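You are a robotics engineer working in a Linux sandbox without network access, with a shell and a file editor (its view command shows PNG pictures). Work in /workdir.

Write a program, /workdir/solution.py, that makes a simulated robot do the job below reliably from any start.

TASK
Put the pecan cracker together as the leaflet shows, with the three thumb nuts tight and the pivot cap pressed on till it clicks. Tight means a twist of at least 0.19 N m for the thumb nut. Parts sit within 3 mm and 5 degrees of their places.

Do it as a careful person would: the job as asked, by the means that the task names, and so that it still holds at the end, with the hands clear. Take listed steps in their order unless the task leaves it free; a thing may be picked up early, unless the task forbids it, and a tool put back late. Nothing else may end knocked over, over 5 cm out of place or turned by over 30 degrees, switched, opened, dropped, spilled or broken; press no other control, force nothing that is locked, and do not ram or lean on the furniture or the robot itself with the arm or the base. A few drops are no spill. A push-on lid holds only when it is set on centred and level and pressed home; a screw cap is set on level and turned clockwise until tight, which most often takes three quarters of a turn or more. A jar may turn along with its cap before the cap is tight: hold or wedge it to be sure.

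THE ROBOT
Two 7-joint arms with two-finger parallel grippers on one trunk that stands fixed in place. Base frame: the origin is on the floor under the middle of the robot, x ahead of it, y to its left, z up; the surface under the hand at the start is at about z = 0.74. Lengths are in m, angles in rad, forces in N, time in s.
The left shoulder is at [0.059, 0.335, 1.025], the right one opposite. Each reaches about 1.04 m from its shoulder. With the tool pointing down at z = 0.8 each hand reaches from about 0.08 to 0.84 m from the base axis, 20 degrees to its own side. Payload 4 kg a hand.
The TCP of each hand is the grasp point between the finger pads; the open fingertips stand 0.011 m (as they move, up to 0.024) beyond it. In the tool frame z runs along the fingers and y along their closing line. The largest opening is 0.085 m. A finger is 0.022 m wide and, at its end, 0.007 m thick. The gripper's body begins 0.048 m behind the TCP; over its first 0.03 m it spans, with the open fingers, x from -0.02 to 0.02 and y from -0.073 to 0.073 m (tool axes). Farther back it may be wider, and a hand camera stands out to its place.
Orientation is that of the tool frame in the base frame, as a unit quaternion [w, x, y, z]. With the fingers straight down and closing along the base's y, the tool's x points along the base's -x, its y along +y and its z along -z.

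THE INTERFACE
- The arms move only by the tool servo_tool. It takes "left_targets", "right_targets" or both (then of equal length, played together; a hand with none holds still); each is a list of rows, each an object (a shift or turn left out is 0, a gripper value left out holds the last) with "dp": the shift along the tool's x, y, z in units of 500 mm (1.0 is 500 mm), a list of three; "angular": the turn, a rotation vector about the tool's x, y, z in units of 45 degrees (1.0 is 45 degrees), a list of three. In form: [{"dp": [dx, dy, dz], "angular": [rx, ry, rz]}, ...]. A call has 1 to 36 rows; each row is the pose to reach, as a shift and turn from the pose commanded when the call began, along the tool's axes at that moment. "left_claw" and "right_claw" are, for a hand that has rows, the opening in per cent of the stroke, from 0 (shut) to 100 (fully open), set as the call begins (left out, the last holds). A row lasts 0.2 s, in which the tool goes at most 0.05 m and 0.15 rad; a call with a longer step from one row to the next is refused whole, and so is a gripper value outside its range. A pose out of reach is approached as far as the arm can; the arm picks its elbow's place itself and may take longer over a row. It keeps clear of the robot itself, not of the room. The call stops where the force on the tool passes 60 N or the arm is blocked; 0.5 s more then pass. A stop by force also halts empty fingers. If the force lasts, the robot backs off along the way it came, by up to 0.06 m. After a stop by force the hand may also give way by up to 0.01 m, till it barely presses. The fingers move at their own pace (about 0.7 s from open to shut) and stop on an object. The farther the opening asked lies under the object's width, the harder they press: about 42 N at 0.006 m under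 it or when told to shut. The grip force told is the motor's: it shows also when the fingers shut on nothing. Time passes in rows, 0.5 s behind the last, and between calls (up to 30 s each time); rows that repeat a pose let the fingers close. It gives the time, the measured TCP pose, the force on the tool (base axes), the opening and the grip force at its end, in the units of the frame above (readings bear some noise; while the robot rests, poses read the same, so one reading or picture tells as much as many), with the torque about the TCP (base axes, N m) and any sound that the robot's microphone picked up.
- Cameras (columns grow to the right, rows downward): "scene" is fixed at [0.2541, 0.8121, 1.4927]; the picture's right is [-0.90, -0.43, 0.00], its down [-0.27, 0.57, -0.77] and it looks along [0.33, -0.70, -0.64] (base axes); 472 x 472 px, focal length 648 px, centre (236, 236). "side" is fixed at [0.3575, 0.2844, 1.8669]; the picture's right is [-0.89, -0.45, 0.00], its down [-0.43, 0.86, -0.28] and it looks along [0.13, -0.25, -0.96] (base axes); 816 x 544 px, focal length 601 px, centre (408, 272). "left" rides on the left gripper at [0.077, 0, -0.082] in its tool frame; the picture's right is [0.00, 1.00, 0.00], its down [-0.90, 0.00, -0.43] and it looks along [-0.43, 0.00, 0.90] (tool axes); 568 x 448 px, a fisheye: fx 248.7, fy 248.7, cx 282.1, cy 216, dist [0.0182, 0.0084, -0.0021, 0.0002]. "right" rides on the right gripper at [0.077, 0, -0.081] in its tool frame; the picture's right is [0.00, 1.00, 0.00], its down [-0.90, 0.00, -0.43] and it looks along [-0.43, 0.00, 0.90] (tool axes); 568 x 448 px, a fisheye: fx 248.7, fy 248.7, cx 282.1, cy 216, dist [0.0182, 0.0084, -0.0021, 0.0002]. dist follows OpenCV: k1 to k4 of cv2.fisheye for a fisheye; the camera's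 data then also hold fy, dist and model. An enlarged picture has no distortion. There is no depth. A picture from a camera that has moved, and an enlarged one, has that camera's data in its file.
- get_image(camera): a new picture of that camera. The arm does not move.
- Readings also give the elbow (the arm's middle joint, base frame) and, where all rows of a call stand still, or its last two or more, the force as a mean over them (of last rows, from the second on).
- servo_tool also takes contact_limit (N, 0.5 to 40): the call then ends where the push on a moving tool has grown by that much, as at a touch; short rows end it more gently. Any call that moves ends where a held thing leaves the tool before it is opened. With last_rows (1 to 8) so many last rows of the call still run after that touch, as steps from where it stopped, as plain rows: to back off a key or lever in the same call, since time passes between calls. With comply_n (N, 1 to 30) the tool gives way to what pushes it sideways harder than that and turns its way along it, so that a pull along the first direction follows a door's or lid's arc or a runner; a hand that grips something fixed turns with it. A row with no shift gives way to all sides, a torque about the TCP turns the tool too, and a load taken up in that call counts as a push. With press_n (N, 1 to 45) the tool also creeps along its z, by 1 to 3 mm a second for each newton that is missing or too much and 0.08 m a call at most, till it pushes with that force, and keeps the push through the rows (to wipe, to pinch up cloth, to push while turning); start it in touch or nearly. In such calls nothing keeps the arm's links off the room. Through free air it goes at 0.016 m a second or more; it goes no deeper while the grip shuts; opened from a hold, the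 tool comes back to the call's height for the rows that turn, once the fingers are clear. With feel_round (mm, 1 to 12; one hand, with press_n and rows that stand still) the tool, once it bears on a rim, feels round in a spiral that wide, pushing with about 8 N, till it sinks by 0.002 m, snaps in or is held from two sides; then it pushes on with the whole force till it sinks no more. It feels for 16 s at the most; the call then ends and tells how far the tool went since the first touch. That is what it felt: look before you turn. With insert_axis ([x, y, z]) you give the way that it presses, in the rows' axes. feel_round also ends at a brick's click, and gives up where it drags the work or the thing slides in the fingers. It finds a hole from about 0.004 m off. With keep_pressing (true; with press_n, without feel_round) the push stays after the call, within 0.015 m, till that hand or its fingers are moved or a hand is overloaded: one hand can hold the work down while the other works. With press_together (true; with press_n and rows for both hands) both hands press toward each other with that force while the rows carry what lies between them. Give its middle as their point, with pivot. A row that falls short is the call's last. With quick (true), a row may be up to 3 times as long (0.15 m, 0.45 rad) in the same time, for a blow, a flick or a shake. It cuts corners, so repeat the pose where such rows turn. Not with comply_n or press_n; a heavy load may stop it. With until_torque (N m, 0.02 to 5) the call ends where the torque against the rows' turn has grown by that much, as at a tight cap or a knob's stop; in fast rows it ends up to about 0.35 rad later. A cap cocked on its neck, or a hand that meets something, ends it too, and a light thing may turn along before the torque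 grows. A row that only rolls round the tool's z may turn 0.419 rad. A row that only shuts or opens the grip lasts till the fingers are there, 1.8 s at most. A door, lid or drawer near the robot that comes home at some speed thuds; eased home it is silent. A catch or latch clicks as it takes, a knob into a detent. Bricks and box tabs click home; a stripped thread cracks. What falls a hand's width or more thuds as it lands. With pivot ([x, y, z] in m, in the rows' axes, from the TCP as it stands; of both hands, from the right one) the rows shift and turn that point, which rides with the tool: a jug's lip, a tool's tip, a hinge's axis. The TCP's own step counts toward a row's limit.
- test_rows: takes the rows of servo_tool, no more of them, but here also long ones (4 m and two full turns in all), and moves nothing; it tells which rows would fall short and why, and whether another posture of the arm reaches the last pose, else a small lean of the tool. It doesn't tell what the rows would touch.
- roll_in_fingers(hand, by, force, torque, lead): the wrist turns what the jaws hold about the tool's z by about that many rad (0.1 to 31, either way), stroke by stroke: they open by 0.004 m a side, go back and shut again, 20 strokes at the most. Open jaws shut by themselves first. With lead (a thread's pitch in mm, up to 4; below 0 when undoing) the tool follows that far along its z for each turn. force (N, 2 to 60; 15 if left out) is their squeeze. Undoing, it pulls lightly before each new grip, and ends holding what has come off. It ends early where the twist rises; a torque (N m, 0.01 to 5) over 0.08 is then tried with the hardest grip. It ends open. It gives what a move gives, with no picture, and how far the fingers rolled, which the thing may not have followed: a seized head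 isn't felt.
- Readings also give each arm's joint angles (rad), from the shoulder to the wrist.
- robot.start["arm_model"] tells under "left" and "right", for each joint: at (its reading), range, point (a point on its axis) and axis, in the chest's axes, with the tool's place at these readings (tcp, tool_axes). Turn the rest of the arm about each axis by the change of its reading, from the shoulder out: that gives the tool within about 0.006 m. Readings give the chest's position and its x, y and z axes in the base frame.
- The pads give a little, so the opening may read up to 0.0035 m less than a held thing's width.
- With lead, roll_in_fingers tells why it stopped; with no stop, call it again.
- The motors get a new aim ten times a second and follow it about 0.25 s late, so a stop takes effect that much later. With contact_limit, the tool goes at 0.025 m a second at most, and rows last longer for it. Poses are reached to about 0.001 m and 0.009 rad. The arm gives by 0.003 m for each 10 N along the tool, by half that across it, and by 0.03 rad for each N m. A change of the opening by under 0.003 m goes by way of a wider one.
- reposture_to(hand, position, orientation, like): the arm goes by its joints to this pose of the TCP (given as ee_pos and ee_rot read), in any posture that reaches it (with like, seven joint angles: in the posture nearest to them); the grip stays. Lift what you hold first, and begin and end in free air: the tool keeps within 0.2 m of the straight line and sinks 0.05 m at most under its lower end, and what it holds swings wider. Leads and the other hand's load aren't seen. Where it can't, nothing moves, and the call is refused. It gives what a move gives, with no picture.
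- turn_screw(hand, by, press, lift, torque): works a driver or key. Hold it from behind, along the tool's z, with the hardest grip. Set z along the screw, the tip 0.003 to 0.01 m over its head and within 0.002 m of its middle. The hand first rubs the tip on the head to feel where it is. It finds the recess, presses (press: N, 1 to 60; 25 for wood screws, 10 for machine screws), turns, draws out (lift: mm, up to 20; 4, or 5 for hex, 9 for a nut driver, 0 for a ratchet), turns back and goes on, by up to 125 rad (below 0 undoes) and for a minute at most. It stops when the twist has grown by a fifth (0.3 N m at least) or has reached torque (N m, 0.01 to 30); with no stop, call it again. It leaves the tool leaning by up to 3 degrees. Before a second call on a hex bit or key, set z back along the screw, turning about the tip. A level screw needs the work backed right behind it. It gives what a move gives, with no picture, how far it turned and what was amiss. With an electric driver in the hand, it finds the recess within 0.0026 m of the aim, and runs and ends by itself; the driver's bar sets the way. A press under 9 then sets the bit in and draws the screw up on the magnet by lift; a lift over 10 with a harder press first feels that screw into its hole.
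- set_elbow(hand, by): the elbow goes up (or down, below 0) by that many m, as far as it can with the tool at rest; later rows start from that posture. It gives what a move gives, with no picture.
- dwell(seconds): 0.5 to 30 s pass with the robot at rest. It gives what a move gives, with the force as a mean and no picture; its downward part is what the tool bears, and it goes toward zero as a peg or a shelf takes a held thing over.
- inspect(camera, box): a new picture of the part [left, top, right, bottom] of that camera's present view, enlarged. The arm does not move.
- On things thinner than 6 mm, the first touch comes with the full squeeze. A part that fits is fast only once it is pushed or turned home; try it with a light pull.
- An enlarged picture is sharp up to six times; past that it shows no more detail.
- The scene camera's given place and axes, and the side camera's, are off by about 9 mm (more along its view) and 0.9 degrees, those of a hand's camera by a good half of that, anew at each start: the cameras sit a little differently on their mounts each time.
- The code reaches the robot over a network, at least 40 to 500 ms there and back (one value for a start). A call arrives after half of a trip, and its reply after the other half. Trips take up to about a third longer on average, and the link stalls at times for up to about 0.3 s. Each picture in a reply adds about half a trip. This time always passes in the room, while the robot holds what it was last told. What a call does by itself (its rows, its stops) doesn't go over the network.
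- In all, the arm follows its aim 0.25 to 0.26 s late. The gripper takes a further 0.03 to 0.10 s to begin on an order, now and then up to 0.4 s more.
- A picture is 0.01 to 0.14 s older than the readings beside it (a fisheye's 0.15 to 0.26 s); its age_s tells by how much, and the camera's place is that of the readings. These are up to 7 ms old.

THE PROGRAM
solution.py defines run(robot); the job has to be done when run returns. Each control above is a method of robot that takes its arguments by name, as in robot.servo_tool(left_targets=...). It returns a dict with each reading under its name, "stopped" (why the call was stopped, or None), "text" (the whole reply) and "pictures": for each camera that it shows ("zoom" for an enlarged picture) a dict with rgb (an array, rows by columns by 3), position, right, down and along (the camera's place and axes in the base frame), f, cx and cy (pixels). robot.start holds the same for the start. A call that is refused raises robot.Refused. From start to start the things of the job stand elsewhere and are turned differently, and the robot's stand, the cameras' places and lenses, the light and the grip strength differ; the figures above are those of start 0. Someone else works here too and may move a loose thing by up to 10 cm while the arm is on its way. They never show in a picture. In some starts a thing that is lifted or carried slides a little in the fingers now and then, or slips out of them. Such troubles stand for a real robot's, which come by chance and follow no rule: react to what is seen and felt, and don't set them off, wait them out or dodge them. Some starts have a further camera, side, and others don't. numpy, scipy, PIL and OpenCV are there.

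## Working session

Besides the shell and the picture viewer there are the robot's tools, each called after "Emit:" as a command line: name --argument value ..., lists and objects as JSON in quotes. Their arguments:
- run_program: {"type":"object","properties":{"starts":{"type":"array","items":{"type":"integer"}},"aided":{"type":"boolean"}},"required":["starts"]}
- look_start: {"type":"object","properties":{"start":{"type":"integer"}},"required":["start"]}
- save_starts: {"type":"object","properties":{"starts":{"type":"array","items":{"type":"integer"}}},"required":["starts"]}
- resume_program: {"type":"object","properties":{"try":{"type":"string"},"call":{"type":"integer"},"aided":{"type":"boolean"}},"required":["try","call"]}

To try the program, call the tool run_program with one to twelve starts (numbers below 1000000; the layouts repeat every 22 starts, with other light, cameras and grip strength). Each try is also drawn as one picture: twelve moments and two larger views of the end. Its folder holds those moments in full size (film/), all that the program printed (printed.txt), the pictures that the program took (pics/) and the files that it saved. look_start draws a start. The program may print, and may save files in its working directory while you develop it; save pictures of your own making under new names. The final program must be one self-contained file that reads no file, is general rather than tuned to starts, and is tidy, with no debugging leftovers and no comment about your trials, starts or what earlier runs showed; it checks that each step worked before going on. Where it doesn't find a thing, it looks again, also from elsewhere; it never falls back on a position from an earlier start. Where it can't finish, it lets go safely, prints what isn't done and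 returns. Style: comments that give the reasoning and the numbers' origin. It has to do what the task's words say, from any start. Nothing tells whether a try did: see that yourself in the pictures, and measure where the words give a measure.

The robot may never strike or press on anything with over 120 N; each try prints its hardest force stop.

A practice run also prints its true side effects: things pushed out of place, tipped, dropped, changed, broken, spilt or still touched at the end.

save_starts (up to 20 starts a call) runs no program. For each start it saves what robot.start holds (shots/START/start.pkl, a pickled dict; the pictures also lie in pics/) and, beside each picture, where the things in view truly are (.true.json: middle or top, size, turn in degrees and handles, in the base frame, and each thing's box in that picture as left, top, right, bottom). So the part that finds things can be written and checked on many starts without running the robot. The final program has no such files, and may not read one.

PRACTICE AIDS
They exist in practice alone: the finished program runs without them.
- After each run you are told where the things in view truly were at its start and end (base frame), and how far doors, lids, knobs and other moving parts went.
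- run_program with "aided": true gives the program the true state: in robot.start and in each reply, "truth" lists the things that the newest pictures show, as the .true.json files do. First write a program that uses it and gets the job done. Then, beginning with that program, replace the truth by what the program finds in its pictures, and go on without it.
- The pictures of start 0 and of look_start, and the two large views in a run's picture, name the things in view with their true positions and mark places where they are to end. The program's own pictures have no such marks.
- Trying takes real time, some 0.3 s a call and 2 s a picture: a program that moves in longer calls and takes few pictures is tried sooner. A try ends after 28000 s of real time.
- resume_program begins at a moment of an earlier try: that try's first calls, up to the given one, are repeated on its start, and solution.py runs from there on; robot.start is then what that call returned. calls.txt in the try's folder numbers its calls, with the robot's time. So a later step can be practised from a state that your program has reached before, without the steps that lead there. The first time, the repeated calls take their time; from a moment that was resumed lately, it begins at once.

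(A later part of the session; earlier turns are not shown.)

```bash
cd /workdir && cat src/p5.py
```

```text
# ---------------------------------------------------------------- the job

# The leaflet's steps: the part, its place on the bed (x, y, z in mm, yaw in degrees), and the height at which
# its underside first comes down to what it must fit over or between.
Step = collections.namedtuple("Step", "name place entry")
STEPS = [Step(name, flat(x * MM, y * MM, z * MM, yaw * DEG), entry * MM) for name, x, y, z, yaw, entry in (
    ("anvil", -113, 12, 14, 0, 53), ("nut", -113, 12, 40, 0, 53), ("ram", 24, 12, 14, 0, 34),
    ("keeper", -10, 12, 34, 90, 57.7), ("nut", -10, 40, 44, 0, 57.7), ("nut", -10, -16, 44, 0, 57.7),
    ("lever", 84, -18, 14, 0, 43.3), ("cap", 84, -18, 34, 0, 43.3), ("bar", 54, 12, 34, 0, 54),
    ("guard", -60, 12, 14, 0, 21))]
THREAD = 7 * MM         # a nut slides down its stud to this height over its seat, and is screwed from there
PITCH = 1 * MM
TWIST = 0.24            # N m: the 0.19 asked for and the noise of the reading, still under what the pads can hold


class Job:
    def __init__(self, robot):
        self.arms = [Arm(robot, "left"), Arm(robot, "right")]
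        self.things, self.bed = [], None
        self.busy = None        # the arm that is out over the table
        self.held = None        # the part in that hand, and its pose in the tool frame

    def others(self, *but):
        return [thing for thing in self.things if thing not in but]

    # ------------------------------------------------------------ moving about

    def move(self, arm, *goals, **options):
        stopped = arm.move(*goals, **options)
        if self.held:
            part, hold = self.held
            part.pose = arm.pose @ hold
            if arm.opening < 4 * MM:
                self.held = None
                raise Trouble(f"the {part.name} slipped out of the fingers")
        return stopped

    def travel(self, arm, goal, opening=None):
        if self.busy is not arm:
            self.park()
        self.busy = arm
        part, hold = self.held or (None, None)
        stopped = self.move(arm, *route(arm, goal, self.others(part), part and (part.shape, hold)), opening=opening)
        if stopped:
            raise Trouble(f"the {arm.name} arm was stopped on its way: {stopped}")

    def park(self):
        if self.busy:
            self.travel(self.busy, flat(0.40, 0.45 * self.busy.side, 1.08, 0.7 * self.busy.side) @ DOWN)
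        self.busy = None

    def nearer_arm(self, point):
        return min(self.arms, key=lambda arm: norm(point - arm.shoulder) - 0.08 * (arm is self.busy))

    def look_down(self, point, radius, winding=0.6):
        """A picture of the surroundings of a point from 0.2 m above; for a far point the hand leans."""
        arm = self.nearer_arm(point)
        bearing = arm.bearing(point)
        for lean in np.arange(0, 41, 5) * DEG:
            T = (flat(*point[:2], TABLE, bearing) @ frame(turn=(0, -lean, 0))
                 @ flat(0, 0, 0.2, arm.side * winding) @ DOWN)
            if arm.stretch(T) < REACH and room(fingers(STROKE), T, self.things) > 0.02:
                break
        self.travel(arm, arm.drawn_in(T), STROKE)
        return arm.look(point, radius)

    # ------------------------------------------------------------ looking

    def overviews(self):
        """Two rows of three pictures that take in the whole worktop."""
        views = []
        for y, order in (-0.33, -1), (0.02, 1), (0.33, -1):
            arm = self.arms[y < 0]
            for x, pitch, middle, radius in ((0.52, -14, 0.47, 0.24), (0.69 - 0.03 * (y == 0.02), 12, 0.77, 0.29))[::order]:
                self.travel(arm, frame((x, y, 1.08), (0, -pitch * DEG, 0)) @ DOWN, STROKE)
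                views.append(arm.look((middle, y, TABLE), radius))
        return views

    def calibrate(self, arm):
        """Find how the camera really sits on the hand, from three views of the bed that must agree.

        The hand turns by a third of a circle between them and steps aside, or the camera's roll wouldn't show.
        """
        middle, views = self.bed.middle, []
        bearing = arm.bearing(middle)
        for winding, aside in (60, 0.07), (180, 0), (300, -0.07):
            T = flat(*middle[:2], 0.90, bearing) @ flat(0, -arm.side * aside, 0, arm.side * winding * DEG) @ DOWN
            self.travel(arm, arm.drawn_in(T), STROKE)
            views.append(arm.look(middle, 0.15))
        arm.fix = np.eye(4)
        T, quality, _ = fit(BED, on_table(self.bed.pose), views, (10, 10, 0.05, 0.1, 0.1, 3), (12, 8, 5, 3, 2, 1, 1, 0.6),
                            calibrate=True)
        self.bed.pose = T
        return views if quality > 0.6 else None

    def survey(self):
        for arm in self.arms:           # out of each other's way and out of the pictures
            self.busy = arm
            self.park()
        views = self.overviews()
        found = max(filter(None, (find(KINDS["bed"], [view], []) for view in views)), key=first, default=None)
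        if not found:
            raise Trouble("the cracker's bed is nowhere to be seen")
        self.bed = Thing(KINDS["bed"], found[1])
        self.things.append(self.bed)
        for arm in self.arms:
            if not self.calibrate(arm):
                raise Trouble("the views of the bed don't agree")
        for name in "leaflet", "lever", "tray", "bar", "keeper", "ram", "anvil", "guard", "nut", "nut", "nut", "cap":
            found = find(KINDS[name], views, self.things)
            if found:
                self.things.append(Thing(KINDS[name], found[1]))

    def move_bed(self, T):
        change = T @ inv(self.bed.pose)
        for thing in self.things:
            if thing.mounted or thing is self.bed:
                thing.pose = change @ thing.pose

    def see_bed(self, view, reaches):
        """Bring the bed's pose up to date; it rests on the table, whatever earlier pictures said."""
        T, quality, seen = fit(BED, on_table(self.bed.pose), [view], (3, 3, 0.5, 0.1, 0.1, 1), reaches,
                               cover_of(self.others(self.bed)))
        if quality < 0.45 or seen < 0.05:
            return False
        self.move_bed(T)
        return True

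    def see_held(self, view, reaches):
        """Measure how the part lies in the fingers. It can slide and tip between the pads, not across them."""
        part, hold = self.held
        T, quality, _ = fit(part.shape, view.tool @ hold, [view], (3, 0.7, 1.5, 0.7, 6, 0.7), reaches, axes=view.tool[:3, :3])
        part.pose, self.held = T, (part, inv(view.tool) @ T)
        return quality > 0.4

    def seek(self, kind, lost=None):
        """Look for a thing: first around where it was, from two sides, then over the whole worktop."""
        if lost in self.things:
            self.things.remove(lost)
        found = None
        if lost:
            views = []
            for winding in 0.6, 2.6:
                views.append(self.look_down(lost.middle, 0.16, winding))
            found = find(kind, views, self.things, lost.middle, 0.16)
        found = found or find(kind, self.overviews(), self.things)
        if not found:
            raise Trouble(f"no {kind.name} is to be seen")
        self.things.append(Thing(kind, found[1]))
        return self.things[-1]

    # ------------------------------------------------------------ taking and putting

    def plan(self, part, place):
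        """How to bring a part to its place, or else to a free spot from which that is easier; and which it is.

        Without a place, any free spot will do.
        """
        things = self.others(part)
        direct = Plan(np.inf, *[None] * 4) if place is None else best_plan(self.arms, part, things, place)
        if direct.cost > 5.5:
            pick, spots = best_plan(self.arms, part, things), []
            if pick.arm is None:
                raise Trouble(f"neither hand can get at the {part.name}")
            hold = inv(levelled(part.pose)) @ pick.take
            for spot in free_spots(part, things + [self.lever_room()], pick.arm, hold):
                then = 0 if place is None else best_plan(self.arms, Thing(part.kind, spot), things, place).cost
                spots.append((then, spot))
                if then < 3 or len(spots) >= (7 if min(spots, key=first)[0] < np.inf else 30):
                    break
            then, spot = min(spots, key=first, default=(np.inf, None))
            if then + 2.5 < direct.cost:
                return pick._replace(put=spot @ hold), False
        if direct.arm is None:
            raise Trouble(f"no grip will bring the {part.name} to its place")
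        return direct, True

    def lever_room(self):
        """The lever's handle will reach out over the table: this stands for it there."""
        return Thing(KINDS["lever"], raised(self.bed.pose @ STEPS[6].place, -14 * MM))

    def take(self, part, place):
        """Grip the part, after a look from close above. Returns the plan and whether it leads to the place."""
        for _ in range(3):
            plan, direct = self.plan(part, place)
            arm, before = plan.arm, levelled(part.pose)
            self.travel(arm, raised(plan.take, HOVER), STROKE)
            view = arm.look(part.middle, part.shape.radius + 0.02)
            score, T = part.kind.settle(before, [view], cover_of(self.others(part)), (6, 4, 2, 1, 0.6))
            if score < 0.45:
                raise Trouble(f"the {part.name} isn't where it was")
            part.pose = T
            distance, angle = part.kind.apart(T, before)
            if distance < 8 * MM and angle < 8 * DEG:
                break
        else:
            raise Trouble(f"the {part.name} won't hold still")
        take, width = levelled(T) @ inv(before) @ plan.take, plan.grip.width
        opening = next((width + more for more in (18 * MM, 14 * MM) if room(fingers(width + more), take, self.others(part)) > 3 * MM),
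                       width + 10 * MM)
        self.move(arm, raised(take, HOVER), raised(take, 0.04), opening=opening, rest=0)
        if self.move(arm, take, step=4 * MM, contact_limit=8):
            raise Trouble(f"the fingers met something on the way to the {part.name}")
        arm.grip(0)
        if abs(arm.opening - width) > 3.5 * MM:
            raise Trouble(f"the fingers didn't close on the {part.name}")
        self.held = part, inv(take) @ levelled(T)
        return plan._replace(put=plan.put @ self.held[1]), direct

    def let_go(self, arm):
        self.held = None
        arm.grip(arm.opening + SLACK + MM)
        arm.move(arm.drawn_in(raised(arm.aim, HOVER)))

    def set_down(self, arm, spot):
        part, hold = self.held
        self.travel(arm, raised(spot, 0.04) @ inv(hold))
        self.see_held(arm.look(part.middle, part.shape.radius + 0.01), (6, 4, 2, 1, 0.6))
        goal = spot @ inv(self.held[1])
        self.move(arm, raised(goal, 8 * MM), rest=0)
        self.move(arm, raised(goal, -MM), step=1.5 * MM, contact_limit=5)
        self.let_go(arm)
        part.pose = spot

    def place_of(self, step):
        """Where a part belongs; the bar follows the two pins as they stand."""
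        if step.name != "bar":
            return self.bed.pose @ step.place
        ram, lever = (next(t.pose for t in self.things if t.name == name) for name in ("ram", "lever"))
        a, b = ram[:3, 3], apply(lever, (0, 30 * MM, 0))
        return flat(*(a + b)[:2] / 2, self.bed.pose[2, 3] + step.place[2, 3], np.arctan2(*(b - a)[1::-1]))

    def insert(self, arm, step, put):
        """Hold the part over its place, line it up by what one picture shows of both, and lower it by feel."""
        part = self.held[0]
        turn = flat(0, 0, 0, lean_and_yaw(inv(self.place_of(step)) @ put)[1])      # which of its like poses
        above = step.entry - step.place[2, 3]
        end = THREAD if step.name == "nut" else 0

        def tool(height):
            return raised(self.place_of(step) @ turn, height) @ inv(self.held[1])

        self.travel(arm, tool(0.072 - step.place[2, 3]))
        view = arm.look((part.middle + self.place_of(step)[:3, 3]) / 2, 0.09)
        if not self.see_held(view, (8, 5, 3, 2, 1)):
            raise Trouble(f"the {part.name} has shifted in the fingers")
        if not self.see_bed(view, (5, 3, 2, 1)):
            raise Trouble("the bed isn't where it was")
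        for aside in (0, 0), (0, 0), (0.8, 0), (-0.8, 0), (0, 0.8), (0, -0.8):
            self.move(arm, tool(above + 4 * MM), step=0.015)
            view = arm.look(part.middle, min(part.shape.radius, 0.05) + 0.025)
            if not (self.see_held(view, (4, 2, 1, 0.6, 0.4)) and self.see_bed(view, (2, 1, 0.6, 0.4))):
                raise Trouble(f"the {part.name} or the bed can't be made out")
            offset = view.tool[:3, :3] @ np.r_[aside, 0] * MM
            self.move(arm, *(shifted(tool(h), offset) for h in (above + 3 * MM, end - MM)), step=1.5 * MM, contact_limit=6)
            short = part.pose[2, 3] - self.place_of(step)[2, 3] - end
            if self.finish(arm, step, short, above - end):
                return
            self.move(arm, raised(arm.aim, max(0, above - end - short) + 3 * MM), step=4 * MM, rest=0)
        raise Trouble(f"the {part.name} won't go onto its place")

    def finish(self, arm, step, short, depth):
        if step.name == "nut" and short < depth - 0.0:
            arm.play([arm.aim] * 8, press_n=6)
        elif step.name == "cap":
            arm.play([arm.aim] * 15, press_n=30)
        else:
            return short < 1.5 * MM
        self.move(arm, arm.aim)
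        return self.held[0].pose[2, 3] - self.place_of(step)[2, 3] < (THREAD if step.name == "nut" else 0) + 1.5 * MM

    def tighten(self, nut, step):
        """Turn the nut down in strokes about its stud, until the twist asked for stops two strokes in a row."""
        seat, things, grip = self.place_of(step), self.others(nut), GRIPS["nut"][0]
        options = []
        for arm, tilt in itertools.product(sorted(self.arms, key=lambda arm: arm is not self.busy), TILTS[:9]):
            yaws = arm.bearing(seat[:3, 3]) + arm.side * np.arange(22.5, 340, 15)[::-arm.side] * DEG      # clockwise
            poses = [flat(*seat[:3, 3], yaw) @ grip.tool(0, tilt) for yaw in yaws]
            free = [awkwardness(arm, T, grip.width + SLACK, things) < np.inf for T in poses]
            for count in range(13, 3, -1):
                starts = [k for k in range(len(free)) if sum(free[k:k + count]) == count]
                if starts:
                    k = min(starts, key=lambda k: abs(k + count / 2 - len(free) / 2))
                    options.append((count - abs(tilt) / (4 * DEG) + 2 * (arm is self.busy), arm, poses[k:k + count]))
                    break
            if options and options[-1][0] == 15:
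                break
        if not options:
            raise Trouble("neither hand has room to turn the nut")
        _, arm, stroke = max(options, key=first)
        sweep = (len(stroke) - 1) * 15 * DEG
        self.travel(arm, raised(stroke[0], HOVER), grip.width + SLACK + MM)
        if not self.see_bed(arm.look(seat[:3, 3], 0.06), (4, 2, 1, 0.6)):
            raise Trouble("the bed isn't where it was")
        stroke = [shifted(T, self.place_of(step)[:3, 3] - seat[:3, 3]) for T in stroke]
        if self.move(arm, stroke[0], step=4 * MM, contact_limit=8):
            raise Trouble("the fingers met something on the way to the nut")
        down = [raised(T, -(PITCH * sweep / 2 / np.pi + 0.3 * MM) * k / (len(stroke) - 1)) for k, T in enumerate(stroke)]
        for _ in range(int(10 * 2 * np.pi / sweep)):         # six turns should do
            start = arm.path(stroke[:1], 0.01)
            stopped = arm.play(start * 3 + arm.path(down, 0.01), 0, until_torque=TWIST)
            self.report_stroke(arm, stopped)
            done = int(np.argmin([norm(difference(T, arm.aim)[3:]) for T in stroke]))
            if stopped:
                break
            arm.play([arm.aim] * 2 + arm.path(stroke[done::-1], 0.01), grip.width + SLACK + MM)
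        else:
            raise Trouble("the nut doesn't get tight")
        self.let_go(arm)

    def report_stroke(self, arm, stopped):
        pass

    def check(self, part, step):
        """See from above, with the fingers open, that the part sits at its place."""
        arm, place = self.busy, self.place_of(step)
        arm.grip(STROKE)
        view = arm.look(apply(place, part.shape.middle), part.shape.radius + 0.03)
        part.pose = min(part.kind.alike(place), key=lambda T: norm(difference(T, part.pose)[3:]))
        self.see_bed(view, (3, 2, 1, 0.6))
        T, quality, _ = fit(part.shape, part.pose, [view], (2, 2, 3, 2, 2, 3), (4, 2, 1, 0.6), cover_of(self.others(part)))
        distance, angle = part.kind.apart(T, self.place_of(step))
        part.pose = T
        if quality < 0.4 or distance > 2.5 * MM or angle > 4 * DEG:
            raise Trouble(f"the {part.name} doesn't sit at its place")

    def mount(self, step):
        kind = KINDS[step.name]
        loose = [thing for thing in self.things if thing.kind is kind and not thing.mounted]
        part = min(loose, key=lambda t: norm(t.middle - self.place_of(step)[:3, 3])) if loose else self.seek(kind)
        if step.name == "lever":
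            for thing in self.others(part):
                if thing.name in GRIPS and not thing.mounted and thing.gap(LEVER, self.lever_room().pose) < 0.02:
                    plan, _ = self.take(thing, None)
                    self.set_down(plan.arm, plan.put)
        for _ in range(3):
            plan, direct = self.take(part, self.place_of(step))
            if direct:
                break
            self.set_down(plan.arm, plan.put)
        self.insert(plan.arm, step, plan.put)
        self.let_go(plan.arm)
        part.mounted = True
        if step.name == "nut":
            self.tighten(part, step)
        self.check(part, step)


def run(robot):
    job = Job(robot)
    job.survey()
    for step in STEPS:
        job.mount(step)
    job.park()
```

```bash
cd /workdir && cat dev/log.py dev/lg.sh dev/off.py dev/refine.py; cat dev/t5.py dev/t8.py; ls runs
```

```text
# ================= development wrapper (not part of the final program)
import pickle as _pk, time as _time, traceback as _tb, sys as _sys
_L=open('log.txt','w',buffering=1); _R={'views':[],'fits':[]}; _t0=_time.time(); _S={'truth':[]}
np.set_printoptions(precision=2,suppress=True,linewidth=250)
def _log(*a): print('%4.0f'%(_time.time()-_t0),*a,file=_L)
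_KN={'bed':('bed',(0,0),0),'block':('anvil',(-6,0),0),'ram':('ram',(32,0),0),'plate':('keeper',(0,0),90),'lever':('lever',(-71.5,-13),0),'bar':('bar',(0,0),0),'guard':('guard',(0,0),0),'nut':('nut',(0,0),0),'cap':('cap',(0,0),0),'tray':('tray',(0,0),0)}
def _name(shape): return next((k.name for k in KINDS.values() if k.shape is shape),'?')
def _truth(name,T,tr):
    c=[]
    for t in tr or []:
        k=t['name'].split()[-1]
        if k in _KN and _KN[k][0]==name:
            _,o,y=_KN[k]; c.append((flat(*t['centre'][:2],t['foot_top_z'][0],t['yaw']*DEG)@flat(o[0]*MM,o[1]*MM,0,y*DEG),t.get('tilt')))
    if not c: return ''
    X,tilt=min(c,key=lambda c:norm(c[0][:3,3]-T[:3,3])); d=difference(levelled(T),X); p=KINDS[name].period
    return 'err %s yaw %.0f truetilt %s'%(d[:3]*1e3,wrap(d[5]*2*np.pi/p)*p/2/np.pi/DEG if p else 0,tilt)
_read=Arm.read
def _r(s,reply):
    _read(s,reply)
    if 'truth' in reply: _S['truth']=reply['truth']
Arm.read=_r
_play=Arm.play
def _p(s,poses,opening=None,**o):
    goal=poses[-1]; r=_play(s,poses,opening,**o); d=difference(s.pose,goal); x=s.reply
    _log('  play',s.name[0],len(poses),'t=%.0f'%x['t'],'goal',np.round(goal[:3,3]*1e3,1),'off',d[:3]*1e3,'%.1f'%(norm(d[3:])/DEG),'open %.1f'%(s.opening*1e3),'F',s.force,'M',np.array(x[s.name+'_ft_torque']),'q7 %.2f'%s.joints[6],o or '',r or '',{k:v for k,v in x.items() if 'sound' in k or 'heard' in k} or '')
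    if r or 'press_n' in o or 'sound' in x['text']: _log('     TEXT',' | '.join(l for l in x['text'].split('\n') if not l.startswith(('left_','right_','chest','t:','truth')))[:500])
    return r
Arm.play=_p
_vi=View.__init__
def _v(s,picture,arm):
    _vi(s,picture,arm); s.n=len(_R['views'])
    _R['views'].append(dict({k:v for k,v in picture.items() if k!='rgb'},png=cv2.imencode('.png',picture['rgb'])[1].tobytes() if _KEEP else None,arm=arm.name,tool=arm.pose,mount=arm.mount,fix=arm.fix,opening=arm.opening))
    _log('  view',s.n,arm.name[0],'f %.0f'%s.f)
View.__init__=_v
_look=Arm.look
class _Spy:
    def __init__(s,r): s.r=r
    def __getattr__(s,k):
        v=getattr(s.r,k)
        if k!='inspect': return v
        def f(**a):
            x=v(**a); _S['truth']=x.get('truth'); return x
        return f
_fit=fit
def fit(shape,T,views,doubt,reaches,things=(),axes=np.eye(3),calibrate=False):
    r=_fit(shape,T,views,doubt,reaches,things,axes,calibrate); f=_sys._getframe(1); who=[]
    while f: who.append(f.f_code.co_name); f=f.f_back
    if 'find' not in who:
        n=_name(shape); d=difference(r[0],T); tag=next(w for w in who if w not in('rate','settle','<genexpr>'))
        _R['fits'].append(dict(tag=tag,name=n,T0=T,T=r[0],q=r[1],seen=r[2],views=[v.n for v in views],fix=views[0].arm.fix,things=[(_name(s),X) for s,X in things],truth=_S['truth'],doubt=doubt,reaches=reaches,axes=axes))
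        _log('  fit#%d'%(len(_R['fits'])-1),tag,n,'v',[v.n for v in views],'q %.2f seen %.2f'%r[1:],'moved',d[:3]*1e3,d[3:]/DEG,'lean %.1f'%(norm(lean_and_yaw(r[0])[0])/DEG),_truth(n,r[0],_S['truth']))
    return r
_find=find
def find(kind,views,*a,**k):
    r=_find(kind,views,*a,**k); _log(' find',kind.name,r and ('%.2f'%r[0],apply(r[1],kind.shape.middle)*1e3,'%.0f'%(lean_and_yaw(r[1])[1]/DEG)),r and _truth(kind.name,r[1],_S.get('start')) or ''); return r
_plan=Job.plan
def _pl(s,part,place):
    p,d=_plan(s,part,place); _log('PLAN',part.name,p.arm.name,'grip',GRIPS[part.name].index(p.grip),'tilt %.0f cost %.1f'%(np.arccos(min(1,-p.take[2,2]))/DEG,p.cost),'direct' if d else 'staged'); return p,d
Job.plan=_pl
def _wrap(n):
    f=getattr(Job,n)
    def g(s,*a,**k):
        _log(n.upper(),*[getattr(x,'name','') for x in a])
        try: return f(s,*a,**k)
        except Trouble as e:
            if not getattr(e,'told',0): _log('TROUBLE',e); e.told=1
            raise
    setattr(Job,n,g)
for _n in ('mount','insert','tighten','check','set_down','seek','calibrate','recover'):
    if hasattr(Job,_n): _wrap(_n)
_KEEP=True
_run=run
def run(robot):
    _S['start']=robot.start.get('truth')
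    try: _run(_Spy(robot)); _log('END')
    except Exception: _log(_tb.format_exc()); print(_tb.format_exc()[-400:])
    finally: _pk.dump(_R,open('rec.pkl','wb')); _L.close()
#!/bin/sh
# condensed log
sed -e 's/np.float64//g' -e 's/array//g' -e 's/  */ /g' -e 's/\[ /[/g' -e 's/ \]/]/g' -e 's/ truetilt 0//' $1/log.txt | grep -v ' view '
# offline helpers
import sys,pickle,glob,time
sys.path.insert(0,'/workdir/dev')
from lay import truth
from mont import mont
import glob as _g
for _f in sorted(_g.glob('/workdir/src/p[1-5].py')): exec(compile(open(_f).read(),_f,'exec'))
np.set_printoptions(precision=2,suppress=True,linewidth=200)
class FakeArm(Arm):
    def __init__(s,name): s.name=name; s.fix=np.eye(4); s.mounts=[]; s.side=1 if name=='left' else -1; s.shoulder=np.array([0.06,0.33*s.side,1.025])
def load_views(pics):
    arms={n:FakeArm(n) for n in('left','right')}
    for p in pics: arms[p['arm']].mounts.append(inv(p['tool'])@camera_pose(p))
    V=[]
    for p in pics:
        a=arms[p['arm']]; a.opening=p['opening']; v=View(p,a); v.rgb=p['rgb']; V.append(v)
    return arms,V
def survey(n): return load_views(pickle.load(open(glob.glob(f'/workdir/runs/*_start{n}/survey.pkl')[0],'rb')))
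KN={'bed':('bed',(0,0),0),'block':('anvil',(-6,0),0),'ram':('ram',(32,0),0),'plate':('keeper',(0,0),90),'lever':('lever',(-71.5,-13),0),'bar':('bar',(0,0),0),'guard':('guard',(0,0),0),'nut':('nut',(0,0),0),'cap':('cap',(0,0),0),'tray':('tray',(0,0),0)}
def tposes(n):
    out=[]
    for t in truth(n%22):
        k=t['name'].split()[-1]
        if k not in KN: continue
        name,o,y=KN[k]
        out.append((name,flat(*t['centre'][:2],t['foot_top_z'][0],t['yaw']*DEG)@flat(o[0]*MM,o[1]*MM,0,y*DEG)))
    return out
def draw(view,shape,T,im=None,s=1,col=(255,0,255),things=(),mask=True):
    if im is None: im=cv2.resize(view.rgb[:,:,::-1],None,fx=s,fy=s,interpolation=cv2.INTER_CUBIC)
    eye=apply(inv(T),view.pose[:3,3]); f=shape.facing(eye)
    i=np.flatnonzero((f==1)|(f==2)&shape.sharp); i=i[~shape.hides(eye,shape.points[i])]
    P=apply(T,shape.points[i])
    if mask: P=P[view.sees(P,things)]
    for u in view.project(P):
        if abs(u).max()<5000: cv2.circle(im,tuple(np.round(((u+.5)*s-.5)*16).astype(int)),10,col,-1,cv2.LINE_AA,4)
    return im
def csurvey(n):
    arms,V=survey(n); C=pickle.load(open('/workdir/out/cal.pkl','rb'))[n]
    for k,a in arms.items(): a.fix,a.bed=C[k]
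    return arms,V

class RecArm:
    pass
def rec(path):
    R=pickle.load(open(glob.glob(f'/workdir/runs/{path}*/rec.pkl')[0],'rb')); R['V']={}; R['path']=path
    return R
def rview(R,n,fix=None):
    p=R['views'][n]; a=RecArm(); a.mount=p['mount']; a.fix=p['fix'] if fix is None else fix; a.opening=p['opening']; a.name=p['arm']
    rgb=cv2.imdecode(np.frombuffer(p['png'],np.uint8),1); v=View(dict(p,rgb=rgb),a); v.rgb=rgb; v.n=n
    return v
def SH(n): return KINDS[n].shape
def zoomed(v,shape,T,size=450,things=(),margin=1.12,plain=False):
    px=v.project(apply(T,shape.points)); lo,hi=px.min(0),px.max(0); c=(lo+hi)/2; h=(hi-lo).max()/2*margin; s=size/2/h
    M=np.array([[s,0,size/2-s*c[0]],[0,s,size/2-s*c[1]]])
    im=cv2.warpAffine(np.ascontiguousarray(v.rgb[:,:,::-1]),M,(size,size),flags=cv2.INTER_CUBIC)
    g=np.percentile(im,97); im=(255*np.clip(im/max(g,60),0,1)**0.7).astype(np.uint8)
    if plain: return im
    eye=apply(inv(T),v.pose[:3,3]); f=shape.facing(eye)
    i=np.flatnonzero((f==1)|(f==2)&shape.sharp); i=i[~shape.hides(eye,shape.points[i])]
    P=apply(T,shape.points[i]); P=P[v.sees(P,things)]
    for u in v.project(P)@M[:,:2].T+M[:,2]: cv2.circle(im,tuple(np.round(u*16).astype(int)),16,(255,0,255),-1,cv2.LINE_AA,4)
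    return im
def show(items,cols=4,size=450,out='/workdir/out/m1.png',plain=False):
    ims=[]
    for R,k in items:
        f=R['fits'][k]; v=rview(R,f['views'][0],f['fix']); im=zoomed(v,SH(f['name']),f['T'],size,[(SH(n),X) for n,X in f['things']],plain=plain)
        cv2.putText(im,'%s #%d %s q%.2f'%(R['path'],k,f['tag'],f['q']),(3,14),0,.45,(255,0,0)); ims.append(im)
    mont(ims,cols,1,out)
def fits(R,name,tags=None): return [(R,k) for k,f in enumerate(R['fits']) if f['name']==name and (tags is None or f['tag'] in tags)]
from off import *
B={
 'nut':(lambda R,z0,z1,rh,c:Shape([lathe(0,0,(R,z0),(R,z1)),lathe(0,0,(7,0),(7,z0))],[hole(0,rh,z1+c)]),[12.4,5.5,14.8,3.25,0.1]),
 'cap':(lambda r0,z0,r1,h1,r2,h2:Shape([lathe(0,0,(r0,z0),(r1,h1),(r2,h2))],[hole(0,r2,h2)]),[9.7,0.4,9.6,11,8,15.8]),
 'anvil':(lambda a,b,z0,h,r,nz,nr,nx,rh,hz:Shape([box(-a,a,-b,b,z0,h,r),lying(lathe(0,nz,(nr,a),(nr,nx)))],[hole(0,rh,hz)]),[14.9,14.9,0.2,25.6,1.4,9.8,9,27,3.9,25.6]),
 'ram':(lambda x0,x1,w,z0,h,nz,nr,nx:Shape([box(x0,x1,-w,w,z0,h),lying(lathe(0,nz,(nr,nx),(nr,x0))),pin(0,0)]),[-60,8,9.7,0.2,19.5,9.5,8.9,-72]),
 'keeper':(lambda a,b,z0,h,r,rh,hz:Shape([box(-a,a,-b,b,z0,h,r)],[hole(-28,rh,hz),hole(28,rh,hz)]),[37.9,13.9,0.2,9.3,3,3.8,9.6]),
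 'bar':(lambda x0,x1,b,z0,h,r,rh,hz:Shape([box(x0,x1,-b,b,z0,h,r,b-0.05)],[hole(-30,rh,hz),hole(30,rh,hz)]),[-39.8,39.8,9.35,0.2,9.4,4.5,4.6,9.9]),
 'guard':(lambda a,w,h0,w1,h1,z0:Shape([lying(prism(np.array([(w,z0),(w,h0),(w1,h1),(-w1,h1),(-w,h0),(-w,z0)]),-a,a))]),[27.3,22.9,32.7,15.6,39.7,0.1]),
}
ZS={st.name:[] for st in STEPS}
for st in STEPS: ZS[st.name].append(st.place[2,3])
def samples(paths,name):
    out=[]
    for p in paths:
        R=rec(p); F=R['fits']; hold=None; seen=set()
        for k,f in enumerate(F):
            if f['name']!=name: continue
            n=f['views'][0]
            if f['tag']=='take':
                hold=None
                if f['q']<max(g['q'] for g in F if g['name']==name and g['views']==f['views']) or f['q']<0.6: continue
                v=rview(R,n,f['fix']); T=levelled(f['T']); T[2,3]=TABLE+(4*MM if f['T0'][2,3]>TABLE+2.5*MM else 0); ax=np.eye(3); d=(3,3,0.02,.02,.02,3)
            elif f['tag']=='see_held':
                if n in seen: continue
                seen.add(n); v=rview(R,n,f['fix'])
                if hold is None: hold=inv(v.tool)@f['T0']; cnt=0
                cnt+=1
                if cnt>2: continue
                T=v.tool@hold; ax=v.tool[:3,:3]; d=(3,1,0.02,.5,.7,.7)
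            elif f['tag']=='check' and f['q']>0.6:
                v=rview(R,n,f['fix']); T=levelled(f['T0']); ax=np.eye(3); d=(3,3,0.02,.02,.02,3)
            else: continue
            out.append([f['tag'],v,T,d,ax,[(SH(a),X) for a,X in f['things'] if norm(X[:3,3]-T[:3,3])<0.15],p,k])
    return out
def cost(S,data,update=False):
    tot=[]
    for s in data:
        tag,v,T,d,ax,th=s[:6]
        T1,q,_=fit(S,T,[v],d,(1.5,0.8,0.5) if update else (0.5,),th,ax)
        if update: s[2]=T1
        e=v.edges(S,T1,th,0.8*MM); r=e['off']/e['scale']/MM; w=e['weight']*np.minimum(e['strength']/0.03,1)**2
        tot.append((w*r**2/(r**2+0.2**2)).sum()/w.sum())
    return np.mean(tot)
def bias(S,data):
    for tag in ('take','see_held','check'):
        o=[]
        for s in data:
            if s[0]!=tag: continue
            T,q,_=fit(S,s[2],[s[1]],(3,3,3,1,3,3) if tag!='take' else (3,3,3,.2,.2,3),(1.5,1,0.6,0.4),s[5],s[4]); dd=difference(T,s[2]); o.append((dd[2]*1e3,norm(dd[3:5])/DEG,q))
        o=np.array(o)
        if len(o): print('  ',tag,len(o),'dz %.2f+-%.2f tilt %.1f q %.2f min %.2f'%(o[:,0].mean(),o[:,0].std(),o[:,1].mean(),o[:,2].mean(),o[:,2].min()))
if __name__=='__main__':
    paths=sys.argv[1].split(',')
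    for name in sys.argv[2:]:
        mk,p=B[name]; p=np.array(p,float); data=samples(paths,name)
        if len(data)>36: data=[data[i] for i in np.linspace(0,len(data)-1,36).astype(int)]
        if not data: continue
        cost(mk(*p),data,True); print(name,len(data),'old model'); bias(SH(name),data)
        for h in (0.25,0.12,0.06):
            c=cost(mk(*p),data,True); c=cost(mk(*p),data)
            for i in range(len(p)):
                for sg in (1,-1):
                    ok=False
                    for _ in range(4):
                        q=p.copy(); q[i]+=sg*h; cq=cost(mk(*q),data)
                        if cq<c-1e-3: p,c,ok=q,cq,True
                        else: break
                    if ok: break
        print(name,p.round(2).tolist(),'%.3f'%c); bias(mk(*p),data); sys.stdout.flush()
from off import *
for n in map(int,sys.argv[1:]):
    arms,V=csurvey(n); t0=time.time(); TR=tposes(n); things=[]; o='%d'%n
    for name in ['bed','leaflet','lever','tray','bar','keeper','ram','anvil','guard','nut','nut','nut','cap']:
        k=KINDS[name]; t1=time.time(); DEBUG.clear()
        b=find(k,V[:6],things)
        if b is None: o+=' %s:NONE'%name; print('   ',[d[1:] for d in DEBUG][:2]); continue
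        things.append(Thing(k,b[1]))
        sec=max([d[3] for d in DEBUG if norm(d[5]-things[-1].middle[:2])>0.03 and not any(norm(d[5]-T[:2,3])<0.01 and kk==name for kk,T in TR)]+[0])
        if name=="leaflet": o+=' leaf(%.2f %.2f %d) %.2f/%.2f'%(*b[1][:2,3],lean_and_yaw(b[1])[1]/DEG,b[0],sec); continue
        e=min([difference(b[1],T) for kk,T in TR if kk==name] or [np.ones(6)],key=lambda d:norm(d[:2]))
        ey=wrap(e[5]*2*np.pi/k.period)*k.period/2/np.pi if k.period else 0
        bad=norm(e[:3])>0.004 or abs(ey)>4*DEG
        o+=' %s %.2f/%.2f%s'%(name[:3],b[0],sec,' BAD%s'%np.r_[e[:3]*1e3,ey/DEG].round() if bad else '')
    print(o,'t=%.0f'%(time.time()-t0),flush=True)
from off import *
LEAF={0:(0.83,0.03,-87),1:(.82,.01,-86),2:(.85,-.03,-90),3:(.83,.04,-85),4:(.82,.03,-92),5:(.84,.01,-90),6:(.82,.05,-95),7:(.84,.06,-91),8:(.84,-.11,-90),9:(.84,.10,-87),10:(.83,.09,-90),11:(.85,-.01,-89),12:(.84,-.06,-88),13:(.83,.01,-91),14:(.81,.14,-87),15:(.84,.15,-89),16:(.87,-.16,-85),17:(.84,-.1,-89),18:(.84,0,-90),19:(.84,-.1,-88),20:(.82,0,-91),21:(.84,0,-89)}
def fakejob(n):
    j=Job.__new__(Job); j.arms=[FakeArm('left'),FakeArm('right')]; j.busy=j.held=None
    j.things=[Thing(KINDS[k],T) for k,T in tposes(n)]; j.bed=[t for t in j.things if t.name=='bed'][0]
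    x,y,a=LEAF[n]; j.things.append(Thing(KINDS['leaflet'],flat(x,y,TABLE,a*DEG)))
    return j
def desc(part,p):
    return '%s%d/%d(%.1f)'%(p.arm.name[0],GRIPS[part.name].index(p.grip),round(np.arccos(min(1,-p.take[2,2]))/DEG),p.cost)
if __name__=='__main__':
  for n in map(int,sys.argv[1:]):
    j=fakejob(n); o='%d'%n; t0=time.time()
    for st in STEPS:
        loose=[t for t in j.things if t.name==st.name and not t.mounted]
        if not loose: o+=' | no '+st.name; j.things.append(Thing(KINDS[st.name],j.bed.pose@st.place)); j.things[-1].mounted=True; continue
        part=min(loose,key=lambda t:norm(t.middle-j.place_of(st)[:3,3])); o+=' | '+st.name[:3]
        if st.name=='lever':
            for th in j.others(part):
                if th.name in GRIPS and not th.mounted and th.gap(LEVER,j.lever_room().pose)<0.02:
                    p,d=j.plan(th,None); th.pose=p.put@inv(p.take)@levelled(th.pose); o+=' [%s %s]'%(th.name,desc(th,p))
        for _ in range(3):
            try: p,d=j.plan(part,j.place_of(st))
            except Trouble as e: o+=' FAIL'; break
            o+=' '+desc(part,p)
            if d: break
            part.pose=p.put@inv(p.take)@levelled(part.pose); o+='>(%.2f,%.2f)'%tuple(part.middle[:2])
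        part.pose=j.place_of(st); part.mounted=True
    print(o,'t=%.0f'%(time.time()-t0),flush=True)
003_start0
004_start0
005_start0
006_start21
007_start21
008_start21
009_start21
010_start21
011_start21
012_start21
014_start16
014_start5
015_start110
015_start111
015_start112
015_start113
015_start114
015_start115
015_start116
015_start117
015_start118
015_start119
015_start120
016_start121
016_start122
016_start123
016_start124
016_start125
016_start126
016_start127
016_start128
016_start129
016_start130
016_start131
017_start21
018_start17
018_start21
018_start5
```

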